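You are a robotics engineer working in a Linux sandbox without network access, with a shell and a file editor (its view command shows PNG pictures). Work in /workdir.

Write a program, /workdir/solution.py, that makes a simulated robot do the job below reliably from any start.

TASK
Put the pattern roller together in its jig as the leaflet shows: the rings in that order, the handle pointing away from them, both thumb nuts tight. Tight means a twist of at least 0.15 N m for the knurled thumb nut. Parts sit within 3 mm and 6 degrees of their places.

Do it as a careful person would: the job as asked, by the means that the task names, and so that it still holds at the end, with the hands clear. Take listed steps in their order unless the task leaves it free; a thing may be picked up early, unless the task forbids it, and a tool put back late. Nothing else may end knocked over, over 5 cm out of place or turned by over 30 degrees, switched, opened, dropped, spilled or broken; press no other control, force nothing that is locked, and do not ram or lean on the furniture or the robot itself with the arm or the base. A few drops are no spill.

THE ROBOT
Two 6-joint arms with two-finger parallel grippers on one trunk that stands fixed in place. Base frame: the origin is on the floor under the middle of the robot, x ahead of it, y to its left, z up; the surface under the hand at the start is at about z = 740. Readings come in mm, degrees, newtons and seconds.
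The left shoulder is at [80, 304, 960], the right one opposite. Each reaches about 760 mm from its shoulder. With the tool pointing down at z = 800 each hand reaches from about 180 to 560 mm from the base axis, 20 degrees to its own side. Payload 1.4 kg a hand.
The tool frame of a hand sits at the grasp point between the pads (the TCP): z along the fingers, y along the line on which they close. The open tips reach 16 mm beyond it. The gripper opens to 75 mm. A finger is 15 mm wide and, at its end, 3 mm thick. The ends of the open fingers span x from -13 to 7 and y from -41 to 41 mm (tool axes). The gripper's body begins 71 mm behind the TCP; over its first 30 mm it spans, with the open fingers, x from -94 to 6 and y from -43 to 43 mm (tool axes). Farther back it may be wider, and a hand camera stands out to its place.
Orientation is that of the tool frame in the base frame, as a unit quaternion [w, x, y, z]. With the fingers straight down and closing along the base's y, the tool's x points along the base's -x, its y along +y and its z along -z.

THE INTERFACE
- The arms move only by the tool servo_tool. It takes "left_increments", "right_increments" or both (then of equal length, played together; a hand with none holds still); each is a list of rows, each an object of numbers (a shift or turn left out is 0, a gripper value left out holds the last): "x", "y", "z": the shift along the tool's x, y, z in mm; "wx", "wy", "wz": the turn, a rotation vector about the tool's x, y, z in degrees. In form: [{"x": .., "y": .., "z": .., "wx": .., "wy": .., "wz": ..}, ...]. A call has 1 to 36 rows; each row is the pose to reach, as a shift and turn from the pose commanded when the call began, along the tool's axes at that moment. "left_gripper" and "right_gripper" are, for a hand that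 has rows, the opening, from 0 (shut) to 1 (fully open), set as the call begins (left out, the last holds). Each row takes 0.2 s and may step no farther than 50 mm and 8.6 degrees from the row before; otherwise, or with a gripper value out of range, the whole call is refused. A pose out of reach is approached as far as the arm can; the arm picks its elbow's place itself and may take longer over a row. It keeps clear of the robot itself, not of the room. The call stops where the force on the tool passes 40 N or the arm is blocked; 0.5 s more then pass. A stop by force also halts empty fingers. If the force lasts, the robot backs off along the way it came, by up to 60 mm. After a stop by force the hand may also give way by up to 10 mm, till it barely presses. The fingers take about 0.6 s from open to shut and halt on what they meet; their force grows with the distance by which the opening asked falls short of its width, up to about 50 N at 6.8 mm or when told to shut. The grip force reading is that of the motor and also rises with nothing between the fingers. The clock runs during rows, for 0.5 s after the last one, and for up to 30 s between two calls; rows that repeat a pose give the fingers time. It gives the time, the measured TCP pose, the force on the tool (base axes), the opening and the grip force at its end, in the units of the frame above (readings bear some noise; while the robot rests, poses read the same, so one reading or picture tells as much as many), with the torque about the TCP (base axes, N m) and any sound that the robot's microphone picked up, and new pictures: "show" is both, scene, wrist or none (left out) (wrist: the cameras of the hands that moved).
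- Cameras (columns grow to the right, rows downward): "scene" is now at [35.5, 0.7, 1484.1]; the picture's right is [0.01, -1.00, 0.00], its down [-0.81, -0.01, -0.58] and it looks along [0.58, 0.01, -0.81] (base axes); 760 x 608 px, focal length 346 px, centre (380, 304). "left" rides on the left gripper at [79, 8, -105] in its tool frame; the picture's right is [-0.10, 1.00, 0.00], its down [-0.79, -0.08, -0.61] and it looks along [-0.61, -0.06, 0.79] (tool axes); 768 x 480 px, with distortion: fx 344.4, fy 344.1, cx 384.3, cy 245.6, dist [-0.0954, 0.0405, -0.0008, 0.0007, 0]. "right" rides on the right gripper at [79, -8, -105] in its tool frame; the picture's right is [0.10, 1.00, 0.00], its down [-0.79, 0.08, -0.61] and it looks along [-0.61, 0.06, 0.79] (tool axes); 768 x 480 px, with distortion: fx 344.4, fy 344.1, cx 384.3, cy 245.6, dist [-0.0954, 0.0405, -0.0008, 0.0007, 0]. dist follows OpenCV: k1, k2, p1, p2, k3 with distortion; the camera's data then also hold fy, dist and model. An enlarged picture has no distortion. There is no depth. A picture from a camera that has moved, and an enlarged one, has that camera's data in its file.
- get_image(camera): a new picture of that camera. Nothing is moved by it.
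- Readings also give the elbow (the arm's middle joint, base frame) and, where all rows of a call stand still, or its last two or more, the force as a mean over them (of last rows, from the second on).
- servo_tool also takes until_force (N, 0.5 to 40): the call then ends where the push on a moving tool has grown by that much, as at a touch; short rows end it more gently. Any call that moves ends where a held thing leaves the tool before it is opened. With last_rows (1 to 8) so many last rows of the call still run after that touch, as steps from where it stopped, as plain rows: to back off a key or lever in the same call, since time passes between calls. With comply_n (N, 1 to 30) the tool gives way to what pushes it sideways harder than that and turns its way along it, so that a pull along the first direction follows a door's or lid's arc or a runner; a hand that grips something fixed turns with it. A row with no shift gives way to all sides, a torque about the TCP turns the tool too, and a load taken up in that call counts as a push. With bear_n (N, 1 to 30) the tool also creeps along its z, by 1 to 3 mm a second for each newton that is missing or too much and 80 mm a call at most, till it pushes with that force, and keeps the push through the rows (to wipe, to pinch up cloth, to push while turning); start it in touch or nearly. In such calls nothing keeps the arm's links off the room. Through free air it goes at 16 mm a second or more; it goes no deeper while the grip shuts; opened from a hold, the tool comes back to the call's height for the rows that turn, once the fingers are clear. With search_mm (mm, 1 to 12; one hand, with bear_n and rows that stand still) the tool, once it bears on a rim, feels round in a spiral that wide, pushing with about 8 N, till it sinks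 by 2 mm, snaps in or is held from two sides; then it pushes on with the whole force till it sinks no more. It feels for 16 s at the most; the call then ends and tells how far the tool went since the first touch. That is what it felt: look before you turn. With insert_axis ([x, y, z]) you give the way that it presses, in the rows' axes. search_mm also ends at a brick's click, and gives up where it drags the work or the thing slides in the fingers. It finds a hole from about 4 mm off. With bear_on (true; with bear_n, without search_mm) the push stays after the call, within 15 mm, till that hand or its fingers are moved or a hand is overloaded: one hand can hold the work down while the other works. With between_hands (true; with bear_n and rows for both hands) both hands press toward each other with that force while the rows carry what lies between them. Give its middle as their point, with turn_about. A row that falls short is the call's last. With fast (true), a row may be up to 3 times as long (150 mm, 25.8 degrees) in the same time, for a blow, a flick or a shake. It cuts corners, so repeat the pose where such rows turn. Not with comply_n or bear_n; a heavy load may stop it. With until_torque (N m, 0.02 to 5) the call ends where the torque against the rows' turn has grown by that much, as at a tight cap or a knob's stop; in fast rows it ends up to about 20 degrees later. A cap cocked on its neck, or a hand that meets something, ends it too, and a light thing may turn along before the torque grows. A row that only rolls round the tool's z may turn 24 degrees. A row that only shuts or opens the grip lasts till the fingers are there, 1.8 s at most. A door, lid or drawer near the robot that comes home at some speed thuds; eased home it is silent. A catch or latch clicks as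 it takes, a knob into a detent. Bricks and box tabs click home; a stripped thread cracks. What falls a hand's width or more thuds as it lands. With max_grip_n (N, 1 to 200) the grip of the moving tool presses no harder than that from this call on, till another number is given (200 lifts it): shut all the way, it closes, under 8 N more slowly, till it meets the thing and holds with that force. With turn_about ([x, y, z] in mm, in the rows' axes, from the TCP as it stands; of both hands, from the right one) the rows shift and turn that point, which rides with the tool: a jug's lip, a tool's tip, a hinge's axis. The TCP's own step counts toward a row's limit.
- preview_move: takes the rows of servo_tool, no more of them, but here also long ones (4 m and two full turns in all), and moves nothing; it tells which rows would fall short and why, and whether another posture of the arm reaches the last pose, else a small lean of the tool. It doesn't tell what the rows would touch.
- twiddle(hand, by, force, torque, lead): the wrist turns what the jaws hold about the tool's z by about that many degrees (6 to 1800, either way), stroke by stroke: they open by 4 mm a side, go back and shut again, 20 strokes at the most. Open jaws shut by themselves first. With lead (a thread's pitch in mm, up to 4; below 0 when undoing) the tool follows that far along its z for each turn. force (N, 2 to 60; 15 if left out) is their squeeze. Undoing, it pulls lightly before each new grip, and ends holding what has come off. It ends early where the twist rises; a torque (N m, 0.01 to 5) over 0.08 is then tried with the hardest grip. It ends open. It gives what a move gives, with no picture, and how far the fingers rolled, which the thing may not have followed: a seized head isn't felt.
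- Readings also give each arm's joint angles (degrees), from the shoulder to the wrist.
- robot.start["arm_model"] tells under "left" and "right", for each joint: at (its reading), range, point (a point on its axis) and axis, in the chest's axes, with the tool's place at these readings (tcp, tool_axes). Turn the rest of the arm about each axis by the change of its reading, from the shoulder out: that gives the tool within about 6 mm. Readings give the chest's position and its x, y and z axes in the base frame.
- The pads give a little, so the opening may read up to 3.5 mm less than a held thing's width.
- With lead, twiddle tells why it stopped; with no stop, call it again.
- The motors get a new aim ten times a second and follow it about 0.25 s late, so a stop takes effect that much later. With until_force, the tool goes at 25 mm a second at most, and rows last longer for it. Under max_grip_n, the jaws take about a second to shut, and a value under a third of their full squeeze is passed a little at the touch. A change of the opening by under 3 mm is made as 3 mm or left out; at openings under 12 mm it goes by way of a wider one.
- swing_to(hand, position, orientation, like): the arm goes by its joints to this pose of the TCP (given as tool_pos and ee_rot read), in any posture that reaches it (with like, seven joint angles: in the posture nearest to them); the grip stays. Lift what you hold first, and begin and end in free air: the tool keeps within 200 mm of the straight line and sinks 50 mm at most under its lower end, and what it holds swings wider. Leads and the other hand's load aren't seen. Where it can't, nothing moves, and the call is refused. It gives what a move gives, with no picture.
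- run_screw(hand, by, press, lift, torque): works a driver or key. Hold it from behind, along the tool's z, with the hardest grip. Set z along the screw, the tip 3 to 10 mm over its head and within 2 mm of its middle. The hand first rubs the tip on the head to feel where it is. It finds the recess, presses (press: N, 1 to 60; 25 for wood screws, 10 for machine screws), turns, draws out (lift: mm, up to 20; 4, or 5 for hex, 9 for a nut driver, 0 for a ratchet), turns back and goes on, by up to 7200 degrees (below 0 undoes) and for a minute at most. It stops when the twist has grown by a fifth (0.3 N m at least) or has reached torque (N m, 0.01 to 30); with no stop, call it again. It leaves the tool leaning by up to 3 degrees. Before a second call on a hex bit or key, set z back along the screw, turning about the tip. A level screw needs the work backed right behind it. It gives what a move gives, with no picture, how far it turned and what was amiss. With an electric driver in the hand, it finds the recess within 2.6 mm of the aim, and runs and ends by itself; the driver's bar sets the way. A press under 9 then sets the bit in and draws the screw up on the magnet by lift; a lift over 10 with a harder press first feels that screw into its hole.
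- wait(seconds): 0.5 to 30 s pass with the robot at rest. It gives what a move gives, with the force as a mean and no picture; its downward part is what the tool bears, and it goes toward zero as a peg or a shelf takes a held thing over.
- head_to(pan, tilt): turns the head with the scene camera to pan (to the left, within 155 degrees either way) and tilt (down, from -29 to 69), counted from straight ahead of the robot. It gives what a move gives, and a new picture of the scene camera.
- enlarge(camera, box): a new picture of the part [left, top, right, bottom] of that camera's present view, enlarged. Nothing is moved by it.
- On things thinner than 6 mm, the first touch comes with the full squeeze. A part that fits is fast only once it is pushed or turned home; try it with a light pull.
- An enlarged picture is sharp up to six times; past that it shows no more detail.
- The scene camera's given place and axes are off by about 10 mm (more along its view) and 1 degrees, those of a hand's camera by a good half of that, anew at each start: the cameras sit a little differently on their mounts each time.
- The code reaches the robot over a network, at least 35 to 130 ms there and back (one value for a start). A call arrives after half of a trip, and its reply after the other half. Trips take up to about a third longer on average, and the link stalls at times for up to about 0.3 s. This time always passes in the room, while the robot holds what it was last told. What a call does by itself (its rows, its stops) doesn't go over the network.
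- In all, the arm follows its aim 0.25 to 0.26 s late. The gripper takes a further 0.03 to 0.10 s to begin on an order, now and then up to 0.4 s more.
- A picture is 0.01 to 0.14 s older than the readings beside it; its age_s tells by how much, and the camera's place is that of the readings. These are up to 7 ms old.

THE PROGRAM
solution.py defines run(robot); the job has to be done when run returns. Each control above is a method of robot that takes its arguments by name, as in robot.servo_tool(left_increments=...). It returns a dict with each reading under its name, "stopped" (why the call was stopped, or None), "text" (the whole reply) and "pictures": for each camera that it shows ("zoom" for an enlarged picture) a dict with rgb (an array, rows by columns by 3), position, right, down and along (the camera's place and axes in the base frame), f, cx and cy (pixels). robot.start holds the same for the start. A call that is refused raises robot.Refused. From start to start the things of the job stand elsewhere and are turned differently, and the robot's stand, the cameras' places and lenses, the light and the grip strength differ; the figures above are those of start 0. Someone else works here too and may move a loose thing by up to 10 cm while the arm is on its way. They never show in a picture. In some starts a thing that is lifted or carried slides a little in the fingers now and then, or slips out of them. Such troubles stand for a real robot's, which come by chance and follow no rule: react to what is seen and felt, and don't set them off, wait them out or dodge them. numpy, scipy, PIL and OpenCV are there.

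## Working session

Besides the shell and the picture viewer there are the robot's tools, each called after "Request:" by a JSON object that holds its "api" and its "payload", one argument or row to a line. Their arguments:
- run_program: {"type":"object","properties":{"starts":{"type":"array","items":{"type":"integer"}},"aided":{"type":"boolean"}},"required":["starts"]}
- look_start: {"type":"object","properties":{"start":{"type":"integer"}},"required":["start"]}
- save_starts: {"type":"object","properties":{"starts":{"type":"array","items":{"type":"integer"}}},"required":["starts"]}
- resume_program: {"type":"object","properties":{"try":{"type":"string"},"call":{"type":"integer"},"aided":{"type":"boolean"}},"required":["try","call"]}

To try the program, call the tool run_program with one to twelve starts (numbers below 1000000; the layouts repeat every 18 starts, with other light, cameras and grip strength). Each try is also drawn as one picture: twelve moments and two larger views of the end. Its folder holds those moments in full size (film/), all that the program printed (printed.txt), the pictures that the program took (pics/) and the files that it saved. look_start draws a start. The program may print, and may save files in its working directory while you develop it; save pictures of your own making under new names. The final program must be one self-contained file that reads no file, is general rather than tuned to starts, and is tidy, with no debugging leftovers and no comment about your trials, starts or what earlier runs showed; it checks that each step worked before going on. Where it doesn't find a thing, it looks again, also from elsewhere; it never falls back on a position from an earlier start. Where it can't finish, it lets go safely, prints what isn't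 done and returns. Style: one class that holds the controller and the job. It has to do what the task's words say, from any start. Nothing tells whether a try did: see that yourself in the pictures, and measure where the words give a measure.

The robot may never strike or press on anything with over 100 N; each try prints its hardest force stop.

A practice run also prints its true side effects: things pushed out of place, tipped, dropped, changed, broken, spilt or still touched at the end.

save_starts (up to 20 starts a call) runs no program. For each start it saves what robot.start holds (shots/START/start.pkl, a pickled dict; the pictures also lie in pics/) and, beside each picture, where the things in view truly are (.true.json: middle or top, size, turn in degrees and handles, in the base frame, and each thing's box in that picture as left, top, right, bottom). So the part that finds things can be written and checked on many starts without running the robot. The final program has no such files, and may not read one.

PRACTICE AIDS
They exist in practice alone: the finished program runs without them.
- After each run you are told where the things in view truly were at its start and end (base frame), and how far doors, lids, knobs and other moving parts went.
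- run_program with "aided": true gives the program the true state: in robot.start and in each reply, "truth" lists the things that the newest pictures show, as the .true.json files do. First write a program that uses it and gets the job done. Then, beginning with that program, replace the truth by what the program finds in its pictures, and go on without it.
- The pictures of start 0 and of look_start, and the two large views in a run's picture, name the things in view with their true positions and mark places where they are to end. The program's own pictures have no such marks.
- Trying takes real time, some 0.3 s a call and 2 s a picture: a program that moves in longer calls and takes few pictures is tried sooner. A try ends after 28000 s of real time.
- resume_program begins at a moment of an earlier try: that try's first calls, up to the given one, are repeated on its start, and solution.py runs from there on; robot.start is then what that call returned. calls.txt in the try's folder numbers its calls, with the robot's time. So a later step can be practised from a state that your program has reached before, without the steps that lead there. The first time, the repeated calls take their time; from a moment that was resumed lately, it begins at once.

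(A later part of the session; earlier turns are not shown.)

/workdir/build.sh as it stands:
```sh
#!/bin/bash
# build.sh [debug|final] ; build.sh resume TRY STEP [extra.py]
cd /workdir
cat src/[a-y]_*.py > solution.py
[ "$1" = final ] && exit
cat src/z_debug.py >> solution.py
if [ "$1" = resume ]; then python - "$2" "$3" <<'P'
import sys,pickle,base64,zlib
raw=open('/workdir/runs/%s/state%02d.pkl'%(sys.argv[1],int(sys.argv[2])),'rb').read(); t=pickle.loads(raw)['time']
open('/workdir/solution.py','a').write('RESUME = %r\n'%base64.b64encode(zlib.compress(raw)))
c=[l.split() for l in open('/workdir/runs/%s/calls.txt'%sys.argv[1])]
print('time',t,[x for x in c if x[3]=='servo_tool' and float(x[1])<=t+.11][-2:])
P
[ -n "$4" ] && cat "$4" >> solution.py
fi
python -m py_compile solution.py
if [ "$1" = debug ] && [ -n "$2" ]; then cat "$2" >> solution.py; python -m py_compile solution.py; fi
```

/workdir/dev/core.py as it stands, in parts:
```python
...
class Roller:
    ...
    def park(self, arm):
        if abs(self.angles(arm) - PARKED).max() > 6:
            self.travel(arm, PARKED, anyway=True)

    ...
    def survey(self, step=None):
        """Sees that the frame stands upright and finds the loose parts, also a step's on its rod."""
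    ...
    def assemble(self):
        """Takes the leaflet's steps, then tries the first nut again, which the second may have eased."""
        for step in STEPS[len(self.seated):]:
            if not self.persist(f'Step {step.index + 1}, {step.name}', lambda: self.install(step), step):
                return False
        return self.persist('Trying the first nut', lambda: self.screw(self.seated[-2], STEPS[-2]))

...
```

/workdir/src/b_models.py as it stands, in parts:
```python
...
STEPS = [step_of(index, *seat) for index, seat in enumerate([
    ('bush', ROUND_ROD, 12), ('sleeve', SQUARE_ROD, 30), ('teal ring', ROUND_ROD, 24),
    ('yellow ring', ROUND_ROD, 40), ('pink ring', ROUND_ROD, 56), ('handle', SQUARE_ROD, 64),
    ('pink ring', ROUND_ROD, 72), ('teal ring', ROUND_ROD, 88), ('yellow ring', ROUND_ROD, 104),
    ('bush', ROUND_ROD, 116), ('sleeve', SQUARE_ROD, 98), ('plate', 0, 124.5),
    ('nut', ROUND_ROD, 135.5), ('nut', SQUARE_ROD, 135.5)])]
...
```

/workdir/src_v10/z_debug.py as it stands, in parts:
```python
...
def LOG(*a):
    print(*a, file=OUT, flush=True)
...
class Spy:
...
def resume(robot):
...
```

Request:
{"api": "resume_program", "payload": {
  "try": "runs/048_start81",
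  "call": 693,
  "aided": true
}}

```text
start 81: the program ran to its end; ended at 760 s after 43 calls; force stops 0; side effects: none; picture: runs/051_start81/film.png
truly, at the start (base frame, mm): white bush middle [559.0, 215.0, 756.0], turned 131.0 degrees; teal pattern ring middle [507.0, 436.0, 760.0], turned -73.0 degrees; yellow pattern ring middle [511.0, 149.0, 760.0], turned -90.0 degrees; pink pattern ring middle [577.0, 277.0, 760.0], turned 85.0 degrees; pink pattern ring middle [619.0, 207.0, 760.0], turned -128.0 degrees; teal pattern ring middle [420.0, 431.0, 760.0], turned 139.0 degrees; yellow pattern ring middle [439.0, 283.0, 760.0], turned 53.0 degrees; white bush middle [622.0, 77.0, 756.0], turned 31.0 degrees; black sleeve middle [438.0, -138.0, 774.0], turned -144.0 degrees; black sleeve middle [429.0, -90.0, 774.0], turned -49.0 degrees; wooden handle middle [358.0, -119.0, 752.0], turned -92.0 degrees; side plate middle [500.0, -130.0, 761.0], turned -87.0 degrees; knurled thumb nut middle [562.0, -67.0, 759.0], turned 77.0 degrees; knurled thumb nut middle [663.0, -61.0, 759.0], turned -117.0 degrees; roller frame middle [570.0, 90.0, 823.0], turned -90.0 degrees; roller project board middle [535.0, 70.0, 753.0], turned -90.0 degrees
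truly, at the end (base frame, mm): white bush middle [569.0, 115.0, 764.0], turned 120.0 degrees; teal pattern ring middle [570.0, 115.0, 840.0], turned -104.0 degrees; yellow pattern ring middle [570.0, 115.0, 856.0], turned -89.0 degrees; pink pattern ring middle [570.0, 115.0, 808.0], turned 35.0 degrees; pink pattern ring middle [569.0, 115.0, 824.0], turned -177.0 degrees; teal pattern ring middle [570.0, 115.0, 776.0], turned 78.0 degrees; yellow pattern ring middle [570.0, 115.0, 792.0], turned 2.0 degrees; white bush middle [569.0, 115.0, 868.0], turned 31.0 degrees; black sleeve middle [570.0, 65.0, 851.0], turned 162.0 degrees; black sleeve middle [570.0, 65.0, 782.0], turned -72.0 degrees; wooden handle middle [570.0, 14.0, 815.0], turned -90.0 degrees; side plate middle [570.0, 90.0, 877.0], turned -90.0 degrees; knurled thumb nut middle [570.0, 115.0, 894.0], turned -72.0 degrees; roller frame middle [570.0, 90.0, 823.0], turned -90.0 degrees; roller project board middle [535.0, 70.0, 753.0], turned -90.0 degrees; roller leaflet middle [847.0, 18.0, 873.0], turned -97.0 degrees
```

```bash
cd /workdir; cut -c1-220 runs/051_start81/out.txt | grep -v "check_aim" | head -40; cat > dev/slid2.py <<'P'

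def run(robot):
    self = resume(Spy(robot))
    try:
        self.seated = [Record(name=t.name, pose=t.pose) for t in STEPS[:13]]
        self.parts = []
        self.survey(STEPS[13])
        print(self.assemble())
        for arm in self.arms: self.park(arm)
    except Exception:
        LOG(traceback.format_exc()); print('CRASH', traceback.format_exc().splitlines()[-1])
P
./build.sh resume 050_start81 0 dev/slid2.py
```

```text
tool [ -16.4 -323.6   40.2] h-68 l45 r-0
spot [ -14.7 -327.9    7. ] ax[0. 0.] yaw-67.7
       travel right to [ -16.4 -323.6   42.8] h-68 l45 r0 pace [4. 5. 6.]
 719.1 take_bearings: right True off [-1.2 -2.4  1.  -0.2 -0.3 -0. ] bias [-0.5 -1.2  0.2] q3 87 v [0. 0. 0.] [90]
 719.1 check_hold:  slid [ 7.   0.1  6.1 -0.2] w 22.8 F [ 0.  0. -2.] #1 TRUE [ -15. -330.   23.] t1 y-70.0 [97 22]
       release at [ -17.  -323.3   27.4] h-68 l45 r-0 [ -15.4 -326.9    7.8] ax[-0.7  0. ] yaw-67.7
 725.1 inspect: nut [ -14.8 -326.8    7.1] ax[-0. -0.] yaw-67.7 moved [ 0.6  0.1 -0.7  0.   0.7  0. ] #2 TRUE [ -14. -325.    7.] t0 y-70.0 [80 82]
       plan nut right q0.89 open 39 [ -18.4 -330.1   16.7] h42 l50 r0 
       travel right to [ -49.6 -358.5   52.1] h42 l50 r0 pace [ 4. 36. 36.]
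 732.9 take_bearings: right False off [ 0.5  1.2 -0.1 -0.   0.1 -0. ] bias [0. 0. 0.] q3 124 v [0. 0. 0.]#3 [64 62 63]
 732.9 inspect: nut [ -14.5 -325.3    7.1] ax[0. 0.] yaw-67.7 moved [ 0.3  1.5 -0.  -0.   0.   0. ] #4 TRUE [ -14. -325.    7.] t0 y-70.0 [91 91]
 738.0 inspect: nut [ -14.5 -325.1    7.1] ax[0. 0.] yaw-67.7 moved [ 0.1  0.2 -0.   0.  -0.   0. ] #5 TRUE [ -14. -325.    7.] t0 y-70.0 [91 59]
 743.4 check_hold:  slid [ 0.3  0.  -0.2 -0. ] w 21.6 F [ 0.  0. -2.] #6 TRUE [ -15. -325.   15.] t0 y-70.0 [99 99]
       travel right to [ 31.5  42.  168.6] h40 l50 r-0 pace [ 4. 36. 36.]
 748.3 take_bearings: right True off [-1.6 -0.  -0.1  0.  -0.1  0.2] bias [-1.2 -0.   0.1] q3 47 v [0. 0. 0.] [72 72 71]
 756.5 check_hold: SINK [ -0.6  24.6 144.2] ax[-0.1 -0.1] yaw-69.9 slid [ 0.4 -0.1 -0.7  0.1] w 21.6 F [4. 3. 0.] #12 TRUE [ -1.  25. 144.] t0 y-72.0 [97 97]
       release at [ 31.   41.7 154. ] h40 l50 r0 [ 34.4  44.6 144.2] ax[-0.1 -0.1] yaw-69.9
 759.5 find_on_rod: 6.077255239427217 score 0.76 at seat 0.12 median 0.19 #13 TRUE [  0.  25. 142.] t0 y-72.0 [96 22 16]
time 80.5 [['58', '75.4', 's', 'servo_tool'], ['61', '80.5', 's', 'servo_tool']]
```

Request:
{"api": "resume_program", "payload": {
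  "try": "runs/048_start81",
  "call": 992,
  "aided": true
}}

```text
start 81: the program ran to its end; ended at 1520 s after 242 calls; force stops 0; side effects: none; picture: runs/052_start81/film.png
truly, at the start (base frame, mm): white bush middle [559.0, 215.0, 756.0], turned 131.0 degrees; teal pattern ring middle [507.0, 436.0, 760.0], turned -73.0 degrees; yellow pattern ring middle [511.0, 149.0, 760.0], turned -90.0 degrees; pink pattern ring middle [577.0, 277.0, 760.0], turned 85.0 degrees; pink pattern ring middle [619.0, 207.0, 760.0], turned -128.0 degrees; teal pattern ring middle [420.0, 431.0, 760.0], turned 139.0 degrees; yellow pattern ring middle [439.0, 283.0, 760.0], turned 53.0 degrees; white bush middle [622.0, 77.0, 756.0], turned 31.0 degrees; black sleeve middle [438.0, -138.0, 774.0], turned -144.0 degrees; black sleeve middle [429.0, -90.0, 774.0], turned -49.0 degrees; wooden handle middle [358.0, -119.0, 752.0], turned -92.0 degrees; side plate middle [500.0, -130.0, 761.0], turned -87.0 degrees; knurled thumb nut middle [562.0, -67.0, 759.0], turned 77.0 degrees; knurled thumb nut middle [663.0, -61.0, 759.0], turned -117.0 degrees; roller frame middle [570.0, 90.0, 823.0], turned -90.0 degrees; roller project board middle [535.0, 70.0, 753.0], turned -90.0 degrees
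truly, at the end (base frame, mm): white bush middle [570.0, 116.0, 764.0], turned 120.0 degrees; teal pattern ring middle [570.0, 115.0, 840.0], turned -104.0 degrees; yellow pattern ring middle [570.0, 115.0, 856.0], turned -89.0 degrees; pink pattern ring middle [570.0, 115.0, 808.0], turned 35.0 degrees; pink pattern ring middle [570.0, 116.0, 824.0], turned -177.0 degrees; teal pattern ring middle [570.0, 116.0, 776.0], turned 78.0 degrees; yellow pattern ring middle [570.0, 115.0, 792.0], turned 2.0 degrees; white bush middle [570.0, 115.0, 868.0], turned 34.0 degrees; black sleeve middle [570.0, 66.0, 850.0], turned 162.0 degrees; black sleeve middle [570.0, 65.0, 782.0], turned -72.0 degrees; wooden handle middle [570.0, 14.0, 816.0], turned -90.0 degrees; side plate middle [570.0, 91.0, 877.0], turned -90.0 degrees; knurled thumb nut middle [570.0, 65.0, 888.0], turned -54.0 degrees; knurled thumb nut middle [570.0, 115.0, 888.0], turned -155.0 degrees
True
```

```bash
cd /workdir && cp final_v10.py solution.py; cut -c1-220 runs/052_start81/out.txt | grep -v "check_aim" | head -34; grep "stroke: (45" runs/052_start81/out.txt | cut -c1-240 | tail -5
```

```text
       travel left to [-291.4  359.2  269.3] h-2 l5 r1 pace [ 4. 36. 36.]
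1159.5 find_lean: None scores [20 25 26 22 22 18 22 32 30 34 32 43 51 66 67 70 50 47 37 27 28 23 17 18 18 25 16 17 18] 
1159.5 find_on_rod: None score 0.01 at seat 0.01 median -0.00 #1  
1159.5 detect: nut [(np.float64(0.73), array([-108., -180.,   10.]))] [26 67 57]
1159.5 survey: #2 nut [-108. -180.   10.] [26 67 57]
===== step 13 nut time 1159.5 real 1273 
       plan nut right q0.86 open 39 [-109.3 -177.8   20.8] h-47 l15 r-7 
       travel right to [-114.3 -163.    73.6] h-47 l15 r-7 pace [ 4. 36. 36.]
1168.6 take_bearings: right True off [-0.6  1.2  0.6  0.1 -0.3  0.1] bias [-0.  -0.2  0.5] q3 83 v [0. 0. 0.] [91]
1168.6 inspect: nut [-108.5 -179.4   10.1] ax[ 35.  -30.8] yaw-39.9 moved [-0.1  0.3 -0.  -0.  -0.2 -0.1] #3 TRUE [-108. -180.   10.] t50 y-75.0 [97 96]
1170.6 inspect: nut [-108.4 -179.6   10.1] ax[ 35.  -30.6] yaw-40.0 moved [ 0.1 -0.2 -0.  -0.1 -0.   0.1] #4 TRUE [-108. -180.   10.] t50 y-75.0 [92 91]
1178.0 check_hold:  slid [ 0.1 -0.6 -0.2 -0.1] w 22.3 F [ 2.  1. -2.] #5 TRUE [-109. -180.   18.] t50 y-75.0 [97 97]
       travel right to [ 25.9  -3.4 164.2] h-10 l65 r-0 pace [ 4. 36. 36.]
1183.0 take_bearings: right True off [-1.8  2.3 -0.5  0.2 -0.2 -0.2] bias [-1.5  1.4  0.2] q3 62 v [0. 0. 0.] [76 78 80]
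1189.8 check_hold: SINK [ -0.5 -24.3 144.9] ax[-0.1 -0. ] yaw0.0 slid [ 0.6 -0.1 -0.9  0. ] w 21.6 F [ 2.  0. -0.] #10 TRUE [  0. -25. 145.] t0 y-30.0 [97 97]
1190.9 check_hold: SINK [  0.2 -24.6 143.5] ax[-0.3  0. ] yaw-0.2 slid [-0.  0.  0. -0.] w 21.6 F [-0.  0.  0.] #11 TRUE [  0. -25. 144.] t0 y-30.0 [96 96]
       release at [ 25.9  -2.9 148.8] h-10 l64 r-0 [ 35.2  -4.6 143.5] ax[-0.3  0. ] yaw-0.2
1194.0 find_on_rod: 6.132519829817284 score 0.79 at seat -0.01 median 0.34 #12 TRUE [  0. -25. 142.] t0 y-30.0 [59 71 93]
1194.0 plan_strokes: q1.39 left lean 40 [ 20. -70.] 
       travel right to [-290.4 -490.5  268.7] h8 l-1 r1 pace [ 4. 36. 36.]
       travel left to [ 13.5 -12.3 174.8] h20 l40 r0 pace [ 4. 36. 36.]
1206.5 take_bearings: left True off [-1.8 -0.4  2.7 -0.6 -0.4 -0.8] bias [-0.1 -0.1  1.4] q3 48 v [-18.  -3.   7.] [87]
1206.5 find_on_rod: 6.001424322688763 score 0.74 at seat 0.06 median 0.26 #13 TRUE [  0. -25. 142.] t0 y-30.0 [28 96 28]
1206.5 sight_nut: height 6.00 [28 96 28]
1218.6 stroke: (15, 8.0) (90.0, False) | at [  0.1 -25.7 148.3] h-70 l40 r-0 T [8. 1. 5.] F [ 6. -2.  2.] w 23.3 None TRUE [ 0.  0. 71.] t0 y-90.0 | TRUE [  0. -25. 141.] t0 y-120.0 
1229.3 stroke: (15, 8.0) (90.0, False) | at [ -0.1 -25.5 147.7] h-70 l40 r0 T [ 3. -8.  9.] F [-10.   2.  -0.] w 23.3 None TRUE [ 0.  0. 71.] t0 y-91.0 | TRUE [  0. -25. 141.] t0 y150.0 
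1242.1 stroke: (15, 8.0) (90.0, False) | at [ -0.7 -25.  148.7] h-69 l40 r0 T [12.  6.  4.] F [ 9. -4.  2.] w 23.3 None TRUE [ 0.  0. 71.] t0 y-91.0 | TRUE [  0. -25. 141.] t0 y60.0 
1255.1 stroke: (15, 8.0) (90.0, False) | at [ -0.6 -24.5 148.3] h-70 l40 r1 T [5. 1. 4.] F [-6.  1.  1.] w 23.3 None TRUE [ 0.  0. 71.] t0 y-91.0 | TRUE [  0. -25. 141.] t0 y-29.0 
1255.1 take_bearings: left True off [-2.1 -1.7  0.2 -0.3  0.1  0. ] bias [-0.1 -1.7  0.3] q3 44 v [-18.  -3.   8.] [78 79 79]
1255.1 find_on_rod: 5.150243957856333 score 0.74 at seat 0.09 median 0.17 #14 TRUE [  0. -25. 141.] t0 y-29.0 [96 96 34]
1255.1 sight_nut: height 5.15 [96 96 34]
1266.3 stroke: (15, 8.0) (90.0, False) | at [ -1.1 -25.1 147.9] h-70 l40 r0 T [1. 2. 8.] F [-6.  0. -1.] w 23.0 None TRUE [-1.  2. 72.] t2 y-91.0 | TRUE [  0. -25. 140.] t0 y-120.0 
1278.2 stroke: (15, 8.0) (90.0, False) | at [ -1.5 -24.5 148.4] h-69 l40 r-0 T [ 2. -8. 11.] F [-12.   2.  -0.] w 23.0 None TRUE [ 0.  2. 72.] t1 y-91.0 | TRUE [  0. -25. 140.] t0 y151.0 
1288.0 stroke: (15, 8.0) (90.0, False) | at [  0.1 -25.7 146.4] h-70 l40 r-0 T [ 3. -2.  0.] F [-6.  1. -0.] w 23.3 None TRUE [ 0.  1. 71.] t1 y-91.0 | TRUE [  0. -25. 140.] t0 y61.0 
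1467.0 stroke: (45, 4.0) (90.0, False) | at [ -0.9 -24.3 143.6] h-69 l40 r0 T [-3.  2.  3.] F [-6.  1.  0.] w 22.8 None TRUE [ 0.  1. 71.] t1 y-91.0 | TRUE [  0. -25. 136.] t0 y72.0 
1480.4 stroke: (45, 4.0) (90.0, False) | at [ -0.1 -25.6 144.7] h-70 l40 r-0 T [16.  7.  6.] F [ 7. -2.  3.] w 22.8 None TRUE [ 0.  1. 71.] t1 y-91.0 | TRUE [  0. -25. 136.] t0 y-18.0 
1494.1 stroke: (45, 4.0) (47.5, True) | at [  1.8 -25.  142.8] h-29 l40 r-1 T [ 2. -1. -1.] F [ 1. -1.  1.] w 21.4 stopped in row 14 (left hand): the torque grew by  TRUE [ 0.  1. 71.] t0 y-90.0 | TRUE [  0. -25. 136.] t0 y-51.0 
1500.5 stroke: (45, 4.0) (5.0, True) | at [  1.6 -26.3 141.2] h14 l40 r-1 T [-1. -8. -7.] F [-3.  3. -0.] w 21.4 stopped in row 3 (left hand): the torque grew by t TRUE [ 0.  1. 71.] t1 y-90.0 | TRUE [  0. -25. 136.] t0 y-54.0 
1514.1 stroke: (45, 4.0) (15.0, True) | at [ -1.   25.6 140.2] h5 l35 r-0 T [ 3. -4. -7.] F [-3.  2.  0.] w 21.4 stopped in row 5 (left hand): the torque grew by t TRUE [-1.  1. 71.] t1 y-90.0 | TRUE [  0.  25. 136.] t0 y-155.0 
```

```bash
cd /workdir && ./build.sh final && python -m py_compile solution.py && awk 'length>120' solution.py; cp solution.py final_v11.py; rm -rf src_v11; cp -r src src_v11; wc solution.py; diff final_v10.py final_v11.py
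```

```text
  1799  12151 100221 solution.py
5a6
> from contextlib import suppress
236,237c237,238
<                 rests=[EYE, FLIP, *SPINS[::2] @ LYING],
<                 leans=[*turn(2, AROUND) @ turn(1, 30), *turn(2, AROUND) @ turn(1, 150)]),
---
>                 rests=[EYE, FLIP, *SPINS[::2] @ LYING, *SPINS[::2] @ turn(1, 49)],
>                 leans=[pose @ turn(1, lean) for pose in turn(2, AROUND) for lean in (25, 70, 120, 150)]),
259c260
< LIKELY, CERTAIN = .6, .75
---
> LIKELY, CERTAIN = .64, .8
612c613
<         best = (0., None)
---
>         best = Record(score=0., pose=None)
617,623c618,625
<                 pose = self.fit([view], [(known.form, pose)], pose[:3, 3], (8, 8, 8, 5, 5, 8), screens,
<                                 reaches=(4, 3, 2, 2))[0] @ pose
<                 score = self.seek(view, [(known.form, pose)], 0, screens)[0]
<                 score *= min(1, (self.colour_share(view, name, pose, screens) or 0) / .35)
<                 if score > best[0] + .015:
<                     best = score, pose
<             if best[0] > .85:
---
>                 motion, share, _ = self.fit([view], [(known.form, pose)], pose[:3, 3], (8, 8, 8, 5, 5, 8), screens,
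>                                             reaches=(4, 3, 2, 2))
>                 pose = motion @ pose
>                 tint = min(1, (self.colour_share(view, name, pose, screens) or 0) / .35)
>                 score = tint * self.seek(view, [(known.form, pose)], 0, screens)[0]
>                 if score > best.score + .015:
>                     best = Record(score=score, pose=pose, agreement=(score + tint * share) / 2)
>             if best.score > .85:
625,627c627,629
<         if best[1] is None:
<             return best
<         return best[0], self.settle(view, name, best[1], unit(best[1][:3, 3] - view.pose[:3, 3]), 30)
---
>         if best.pose is None:
>             return 0., None
>         return best.agreement, self.settle(view, name, best.pose, unit(best.pose[:3, 3] - view.pose[:3, 3]), 30)
1314a1317,1321
>     def doubt(self, part):
>         """Forgets a part, and thinks less of whatever is found at its place from now on."""
>         self.forget(part)
>         self.doubted.append(part.pose[:3, 3])
> 
1372,1373c1379
<             self.forget(part)
<             self.doubted.append(part.pose[:3, 3])
---
>             self.doubt(part)
1482c1488
<         """Lays the held part on the best of the spots, as low as the fingertips allow."""
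---
>         """Lays the held part, which may slide in the fingers on the way, on the best of the spots."""
1495c1501,1507
<         self.reach(arm, tool, 1.5, 5.)
---
>         with suppress(RuntimeError):
>             self.check_hold(arm)
>         sunk = -carry(tool @ arm.held.pose, KINDS[arm.held.name].form.corners)[:, 2].min()
>         tool = shift(0, 0, max(0., sunk + .5)) @ tool
>         self.glide(arm, tool, 5.)
>         if self.miss(arm, tool) > 1.5:
>             self.glide(arm, tool, 5.)
1526c1538,1539
<                 self.doubted += [part.pose[:3, 3] for part in parts]
---
>                 for part in parts:
>                     self.doubt(part)
```

Request:
{"api": "run_program", "payload": {
  "starts": [99,105,89,86]
}}

```text
start 99: the program ran to its end; ended at 1358 s after 1136 calls; force stops 0; side effects: none; picture: runs/053_start99/film.png
truly, at the start (base frame, mm): white bush middle [559.0, 215.0, 756.0], turned 131.0 degrees; teal pattern ring middle [507.0, 436.0, 760.0], turned -73.0 degrees; yellow pattern ring middle [511.0, 149.0, 760.0], turned -90.0 degrees; pink pattern ring middle [577.0, 277.0, 760.0], turned 85.0 degrees; pink pattern ring middle [619.0, 207.0, 760.0], turned -128.0 degrees; teal pattern ring middle [420.0, 431.0, 760.0], turned 139.0 degrees; yellow pattern ring middle [439.0, 283.0, 760.0], turned 53.0 degrees; white bush middle [622.0, 77.0, 756.0], turned 31.0 degrees; black sleeve middle [438.0, -138.0, 774.0], turned -144.0 degrees; black sleeve middle [429.0, -90.0, 774.0], turned -49.0 degrees; wooden handle middle [358.0, -119.0, 752.0], turned -92.0 degrees; side plate middle [500.0, -130.0, 761.0], turned -87.0 degrees; knurled thumb nut middle [562.0, -67.0, 759.0],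 turned 77.0 degrees; knurled thumb nut middle [663.0, -61.0, 759.0], turned -117.0 degrees; roller frame middle [570.0, 90.0, 823.0], turned -90.0 degrees; roller project board middle [535.0, 70.0, 753.0], turned -90.0 degrees
truly, at the end (base frame, mm): white bush middle [570.0, 115.0, 764.0], turned 123.0 degrees; teal pattern ring middle [570.0, 115.0, 776.0], turned -132.0 degrees; yellow pattern ring middle [570.0, 115.0, 856.0], turned 147.0 degrees; pink pattern ring middle [569.0, 115.0, 824.0], turned 48.0 degrees; pink pattern ring middle [570.0, 115.0, 808.0], turned -132.0 degrees; teal pattern ring middle [569.0, 115.0, 840.0], turned 82.0 degrees; yellow pattern ring middle [570.0, 115.0, 792.0], turned -1.0 degrees; white bush middle [570.0, 115.0, 868.0], turned 104.0 degrees; black sleeve middle [570.0, 66.0, 850.0], turned -85.0 degrees; black sleeve middle [570.0, 66.0, 782.0], turned -43.0 degrees; wooden handle middle [570.0, 14.0, 816.0], turned -89.0 degrees; side plate middle [569.0, 91.0, 877.0], turned -89.0 degrees; knurled thumb nut middle [570.0, 115.0, 888.0], turned 18.0 degrees; knurled thumb nut middle [570.0, 65.0, 888.0], turned -178.0 degrees
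Making room: it is not where it was
Step 6, handle: it is not to be seen on its rod
The roller is put together and both nuts are tight.

start 105: the program ran to its end; ended at 1522 s after 1215 calls; force stops 0; side effects: none; picture: runs/053_start105/film.png
truly, at the start (base frame, mm): white bush middle [611.0, 175.0, 756.0], turned 103.0 degrees; teal pattern ring middle [416.0, 399.0, 760.0], turned 145.0 degrees; yellow pattern ring middle [496.0, 216.0, 760.0], turned -180.0 degrees; pink pattern ring middle [579.0, 278.0, 760.0], turned 47.0 degrees; pink pattern ring middle [399.0, 206.0, 760.0], turned -116.0 degrees; teal pattern ring middle [597.0, 424.0, 760.0], turned -52.0 degrees; yellow pattern ring middle [329.0, 254.0, 757.0], turned 90.0 degrees; white bush middle [445.0, -45.0, 756.0], turned -167.0 degrees; black sleeve middle [475.0, -232.0, 774.0], turned -4.0 degrees; black sleeve middle [341.0, -100.0, 774.0], turned 105.0 degrees; wooden handle middle [510.0, -131.0, 764.0], turned -93.0 degrees; side plate middle [450.0, -130.0, 761.0], turned -87.0 degrees; knurled thumb nut middle [572.0, 28.0, 759.0], turned -116.0 degrees; knurled thumb nut middle [514.0, -10.0, 759.0], turned 71.0 degrees; roller project board middle [485.0, 70.0, 753.0], turned -90.0 degrees; roller frame middle [520.0, 90.0, 823.0], turned -90.0 degrees
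truly, at the end (base frame, mm): white bush middle [520.0, 114.0, 868.0], turned 85.0 degrees; teal pattern ring middle [520.0, 114.0, 840.0], turned 95.0 degrees; yellow pattern ring middle [520.0, 115.0, 792.0], turned 106.0 degrees; pink pattern ring middle [520.0, 115.0, 808.0], turned 45.0 degrees; pink pattern ring middle [520.0, 115.0, 824.0], turned -25.0 degrees; teal pattern ring middle [519.0, 115.0, 776.0], turned 165.0 degrees; yellow pattern ring middle [520.0, 115.0, 856.0], turned 16.0 degrees; white bush middle [519.0, 115.0, 764.0], turned 180.0 degrees; black sleeve middle [520.0, 65.0, 850.0], turned 4.0 degrees; black sleeve middle [520.0, 65.0, 782.0], turned 88.0 degrees; wooden handle middle [521.0, 14.0, 816.0], turned -89.0 degrees; side plate middle [520.0, 90.0, 877.0], turned -90.0 degrees; knurled thumb nut middle [520.0, 65.0, 888.0], turned -31.0 degrees; knurled thumb nut middle [520.0, 115.0, 888.0], turned 45.0 degrees
Step 14, nut: it slipped out of the fingers
Step 14, nut: it is not where it was
The roller is put together and both nuts are tight.

start 89: the program ran to its end; ended at 1232 s after 990 calls; force stops 0; side effects: none; picture: runs/053_start89/film.png
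truly, at the start (base frame, mm): white bush middle [559.0, 134.0, 756.0], turned -25.0 degrees; teal pattern ring middle [294.0, 306.0, 760.0], turned 46.0 degrees; yellow pattern ring middle [297.0, 19.0, 760.0], turned 77.0 degrees; pink pattern ring middle [402.0, 220.0, 760.0], turned -105.0 degrees; pink pattern ring middle [422.0, 115.0, 760.0], turned 174.0 degrees; teal pattern ring middle [377.0, 410.0, 756.0], turned 46.0 degrees; yellow pattern ring middle [276.0, 188.0, 756.0], turned -77.0 degrees; white bush middle [571.0, -72.0, 756.0], turned 158.0 degrees; black sleeve middle [347.0, -178.0, 774.0], turned 94.0 degrees; black sleeve middle [512.0, -141.0, 774.0], turned 101.0 degrees; wooden handle middle [503.0, -231.0, 764.0], turned -165.0 degrees; side plate middle [400.0, -180.0, 761.0], turned -87.0 degrees; knurled thumb nut middle [469.0, -41.0, 759.0], turned 178.0 degrees; knurled thumb nut middle [581.0, -117.0, 759.0], turned -94.0 degrees; roller frame middle [470.0, 40.0, 823.0], turned -90.0 degrees; roller project board middle [435.0, 20.0, 753.0], turned -90.0 degrees
truly, at the end (base frame, mm): white bush middle [470.0, 65.0, 764.0], turned -114.0 degrees; teal pattern ring middle [470.0, 65.0, 776.0], turned -93.0 degrees; yellow pattern ring middle [470.0, 65.0, 792.0], turned 139.0 degrees; pink pattern ring middle [470.0, 65.0, 808.0], turned 177.0 degrees; pink pattern ring middle [470.0, 65.0, 824.0], turned -156.0 degrees; teal pattern ring middle [470.0, 65.0, 840.0], turned -110.0 degrees; yellow pattern ring middle [470.0, 65.0, 856.0], turned 178.0 degrees; white bush middle [470.0, 65.0, 868.0], turned 134.0 degrees; black sleeve middle [470.0, 15.0, 782.0], turned 120.0 degrees; black sleeve middle [471.0, 15.0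, 850.0], turned 108.0 degrees; wooden handle middle [471.0, -36.0, 816.0], turned -89.0 degrees; side plate middle [470.0, 39.0, 877.0], turned -88.0 degrees; knurled thumb nut middle [470.0, 65.0, 888.0], turned -66.0 degrees; knurled thumb nut middle [470.0, 15.0, 888.0], turned -130.0 degrees
The roller is put together and both nuts are tight.

start 86: the program ran to its end; ended at 601 s after 543 calls; force stops 0; side effects: pb yellow is still touched; picture: runs/053_start86/film.png
truly, at the start (base frame, mm): white bush middle [476.0, 144.0, 756.0], turned 34.0 degrees; teal pattern ring middle [357.0, 432.0, 760.0], turned 30.0 degrees; yellow pattern ring middle [241.0, 143.0, 760.0], turned 178.0 degrees; pink pattern ring middle [468.0, 280.0, 760.0], turned 37.0 degrees; pink pattern ring middle [237.0, 49.0, 760.0], turned 174.0 degrees; teal pattern ring middle [480.0, 384.0, 760.0], turned 124.0 degrees; yellow pattern ring middle [229.0, 290.0, 758.0], turned 78.0 degrees; white bush middle [326.0, 138.0, 756.0], turned 89.0 degrees; black sleeve middle [284.0, -202.0, 774.0], turned -146.0 degrees; black sleeve middle [300.0, -81.0, 774.0], turned -142.0 degrees; wooden handle middle [410.0, -131.0, 764.0], turned -93.0 degrees; side plate middle [350.0, -130.0, 761.0], turned -87.0 degrees; knurled thumb nut middle [304.0, 51.0, 759.0], turned -117.0 degrees; knurled thumb nut middle [290.0, -2.0, 759.0], turned -111.0 degrees; roller frame middle [420.0, 90.0, 823.0], turned -90.0 degrees; roller project board middle [385.0, 70.0, 753.0], turned -90.0 degrees
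truly, at the end (base frame, mm): white bush middle [476.0, 144.0, 756.0], turned 34.0 degrees; teal pattern ring middle [420.0, 115.0, 840.0], turned -61.0 degrees; yellow pattern ring middle [420.0, 114.0, 792.0], turned 180.0 degrees; pink pattern ring middle [420.0, 115.0, 824.0], turned -60.0 degrees; pink pattern ring middle [420.0, 115.0, 808.0], turned 165.0 degrees; teal pattern ring middle [421.0, 115.0, 776.0], turned 37.0 degrees; yellow pattern ring middle [420.0, 115.0, 910.0], turned 174.0 degrees; white bush middle [420.0, 114.0, 764.0], turned 127.0 degrees; black sleeve middle [421.0, 65.0, 782.0], turned -161.0 degrees; black sleeve middle [300.0, -81.0, 774.0], turned -142.0 degrees; wooden handle middle [420.0, 14.0, 815.0], turned -90.0 degrees; side plate middle [350.0, -130.0, 761.0], turned -87.0 degrees; knurled thumb nut middle [304.0, 51.0, 759.0], turned -117.0 degrees; knurled thumb nut middle [290.0, -2.0, 759.0], turned -111.0 degrees; roller frame middle [420.0, 90.0, 823.0], turned -90.0 degrees; roller project board middle [385.0, 70.0, 753.0], turned -90.0 degrees
Step 1, bush: it is not where it was
Step 9, yellow ring: it won't go over the rod
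Step 9, yellow ring: there is no place to lay it down
Step 9, yellow ring: there is no place to lay it down
Step 9, yellow ring: there is no place to lay it down
Step 9, yellow ring: there is no place to lay it down
Step 9, yellow ring: there is no place to lay it down
Step 9, yellow ring: there is no place to lay it down
Step 9, yellow ring: there is no place to lay it down
Step 9, yellow ring: there is no place to lay it down
Step 9, yellow ring: there is no place to lay it down
Clearing the hands: there is no place to lay it down
Not done: yellow ring, bush, sleeve, plate, nut, nut.
```

```bash
cd /workdir && mkdir -p keep/053_start86 && cp -r runs/053_start86/* keep/053_start86/ && ls runs/053_start86/pics | tail -60 && tail -90 runs/053_start86/calls.txt | cut -c1-220
```

```text
514_zoom.json
514_zoom.png
516_zoom.json
516_zoom.png
518_zoom.json
518_zoom.png
520_zoom.json
520_zoom.png
522_zoom.json
522_zoom.png
524_zoom.json
524_zoom.png
526_zoom.json
526_zoom.png
528_zoom.json
528_zoom.png
530_zoom.json
530_zoom.png
532_zoom.json
532_zoom.png
534_zoom.json
534_zoom.png
537_zoom.json
537_zoom.png
539_zoom.json
539_zoom.png
541_zoom.json
541_zoom.png
543_zoom.json
543_zoom.png
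545_zoom.json
545_zoom.png
547_zoom.json
547_zoom.png
549_zoom.json
549_zoom.png
551_zoom.json
551_zoom.png
553_zoom.json
553_zoom.png
555_zoom.json
555_zoom.png
557_zoom.json
557_zoom.png
559_zoom.json
559_zoom.png
561_zoom.json
561_zoom.png
563_zoom.json
563_zoom.png
565_zoom.json
565_zoom.png
567_zoom.json
567_zoom.png
570_zoom.json
570_zoom.png
572_zoom.json
572_zoom.png
574_zoom.json
574_zoom.png
454 503.3 s enlarge
455 505.0 s servo_tool
456 505.1 s enlarge
457 506.6 s servo_tool
458 506.7 s enlarge
459 508.0 s servo_tool
460 508.1 s enlarge
461 508.6 s preview_move
462 514.4 s servo_tool
463 514.5 s preview_move
464 514.6 s enlarge
465 514.9 s enlarge
466 516.2 s servo_tool
467 516.3 s enlarge
468 518.4 s servo_tool
469 518.5 s enlarge
470 519.9 s servo_tool
471 520.0 s enlarge
472 521.3 s servo_tool
473 521.4 s enlarge
474 523.9 s servo_tool
475 524.0 s enlarge
476 525.3 s servo_tool
477 525.4 s enlarge
478 528.1 s servo_tool
479 528.2 s enlarge
480 529.5 s servo_tool
481 529.6 s enlarge
482 530.7 s servo_tool
483 530.8 s enlarge
484 531.9 s servo_tool
485 532.0 s enlarge
486 533.1 s servo_tool
487 533.2 s enlarge
488 535.9 s servo_tool
489 536.0 s enlarge
490 537.2 s servo_tool
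491 537.4 s enlarge
492 538.5 s servo_tool
493 538.6 s enlarge
494 541.2 s servo_tool
495 541.4 s enlarge
496 542.6 s servo_tool
497 542.8 s enlarge
498 545.5 s servo_tool
499 545.6 s enlarge
500 546.8 s servo_tool
501 546.9 s enlarge
502 549.6 s servo_tool
503 549.8 s enlarge
504 551.0 s servo_tool
505 551.1 s enlarge
506 552.2 s servo_tool
507 552.4 s enlarge
508 555.0 s servo_tool
509 555.2 s enlarge
510 556.4 s servo_tool
511 556.5 s enlarge
512 559.0 s servo_tool
513 559.2 s enlarge
514 560.4 s servo_tool
515 560.5 s enlarge
516 561.6 s servo_tool
517 561.7 s enlarge
518 564.4 s servo_tool
519 564.5 s enlarge
520 565.6 s servo_tool
521 565.7 s enlarge
522 566.8 s servo_tool
523 566.9 s enlarge
524 569.6 s servo_tool
525 569.7 s enlarge
526 570.8 s servo_tool
527 570.9 s enlarge
528 573.6 s servo_tool
529 573.7 s enlarge
530 575.0 s servo_tool
531 575.1 s enlarge
532 577.8 s servo_tool
533 577.9 s enlarge
534 579.7 s servo_tool
535 582.0 s servo_tool
536 584.4 s servo_tool
537 586.8 s servo_tool
538 589.1 s servo_tool
539 591.5 s servo_tool
540 593.7 s servo_tool
541 596.0 s servo_tool
542 598.2 s servo_tool
543 600.5 s servo_tool
```

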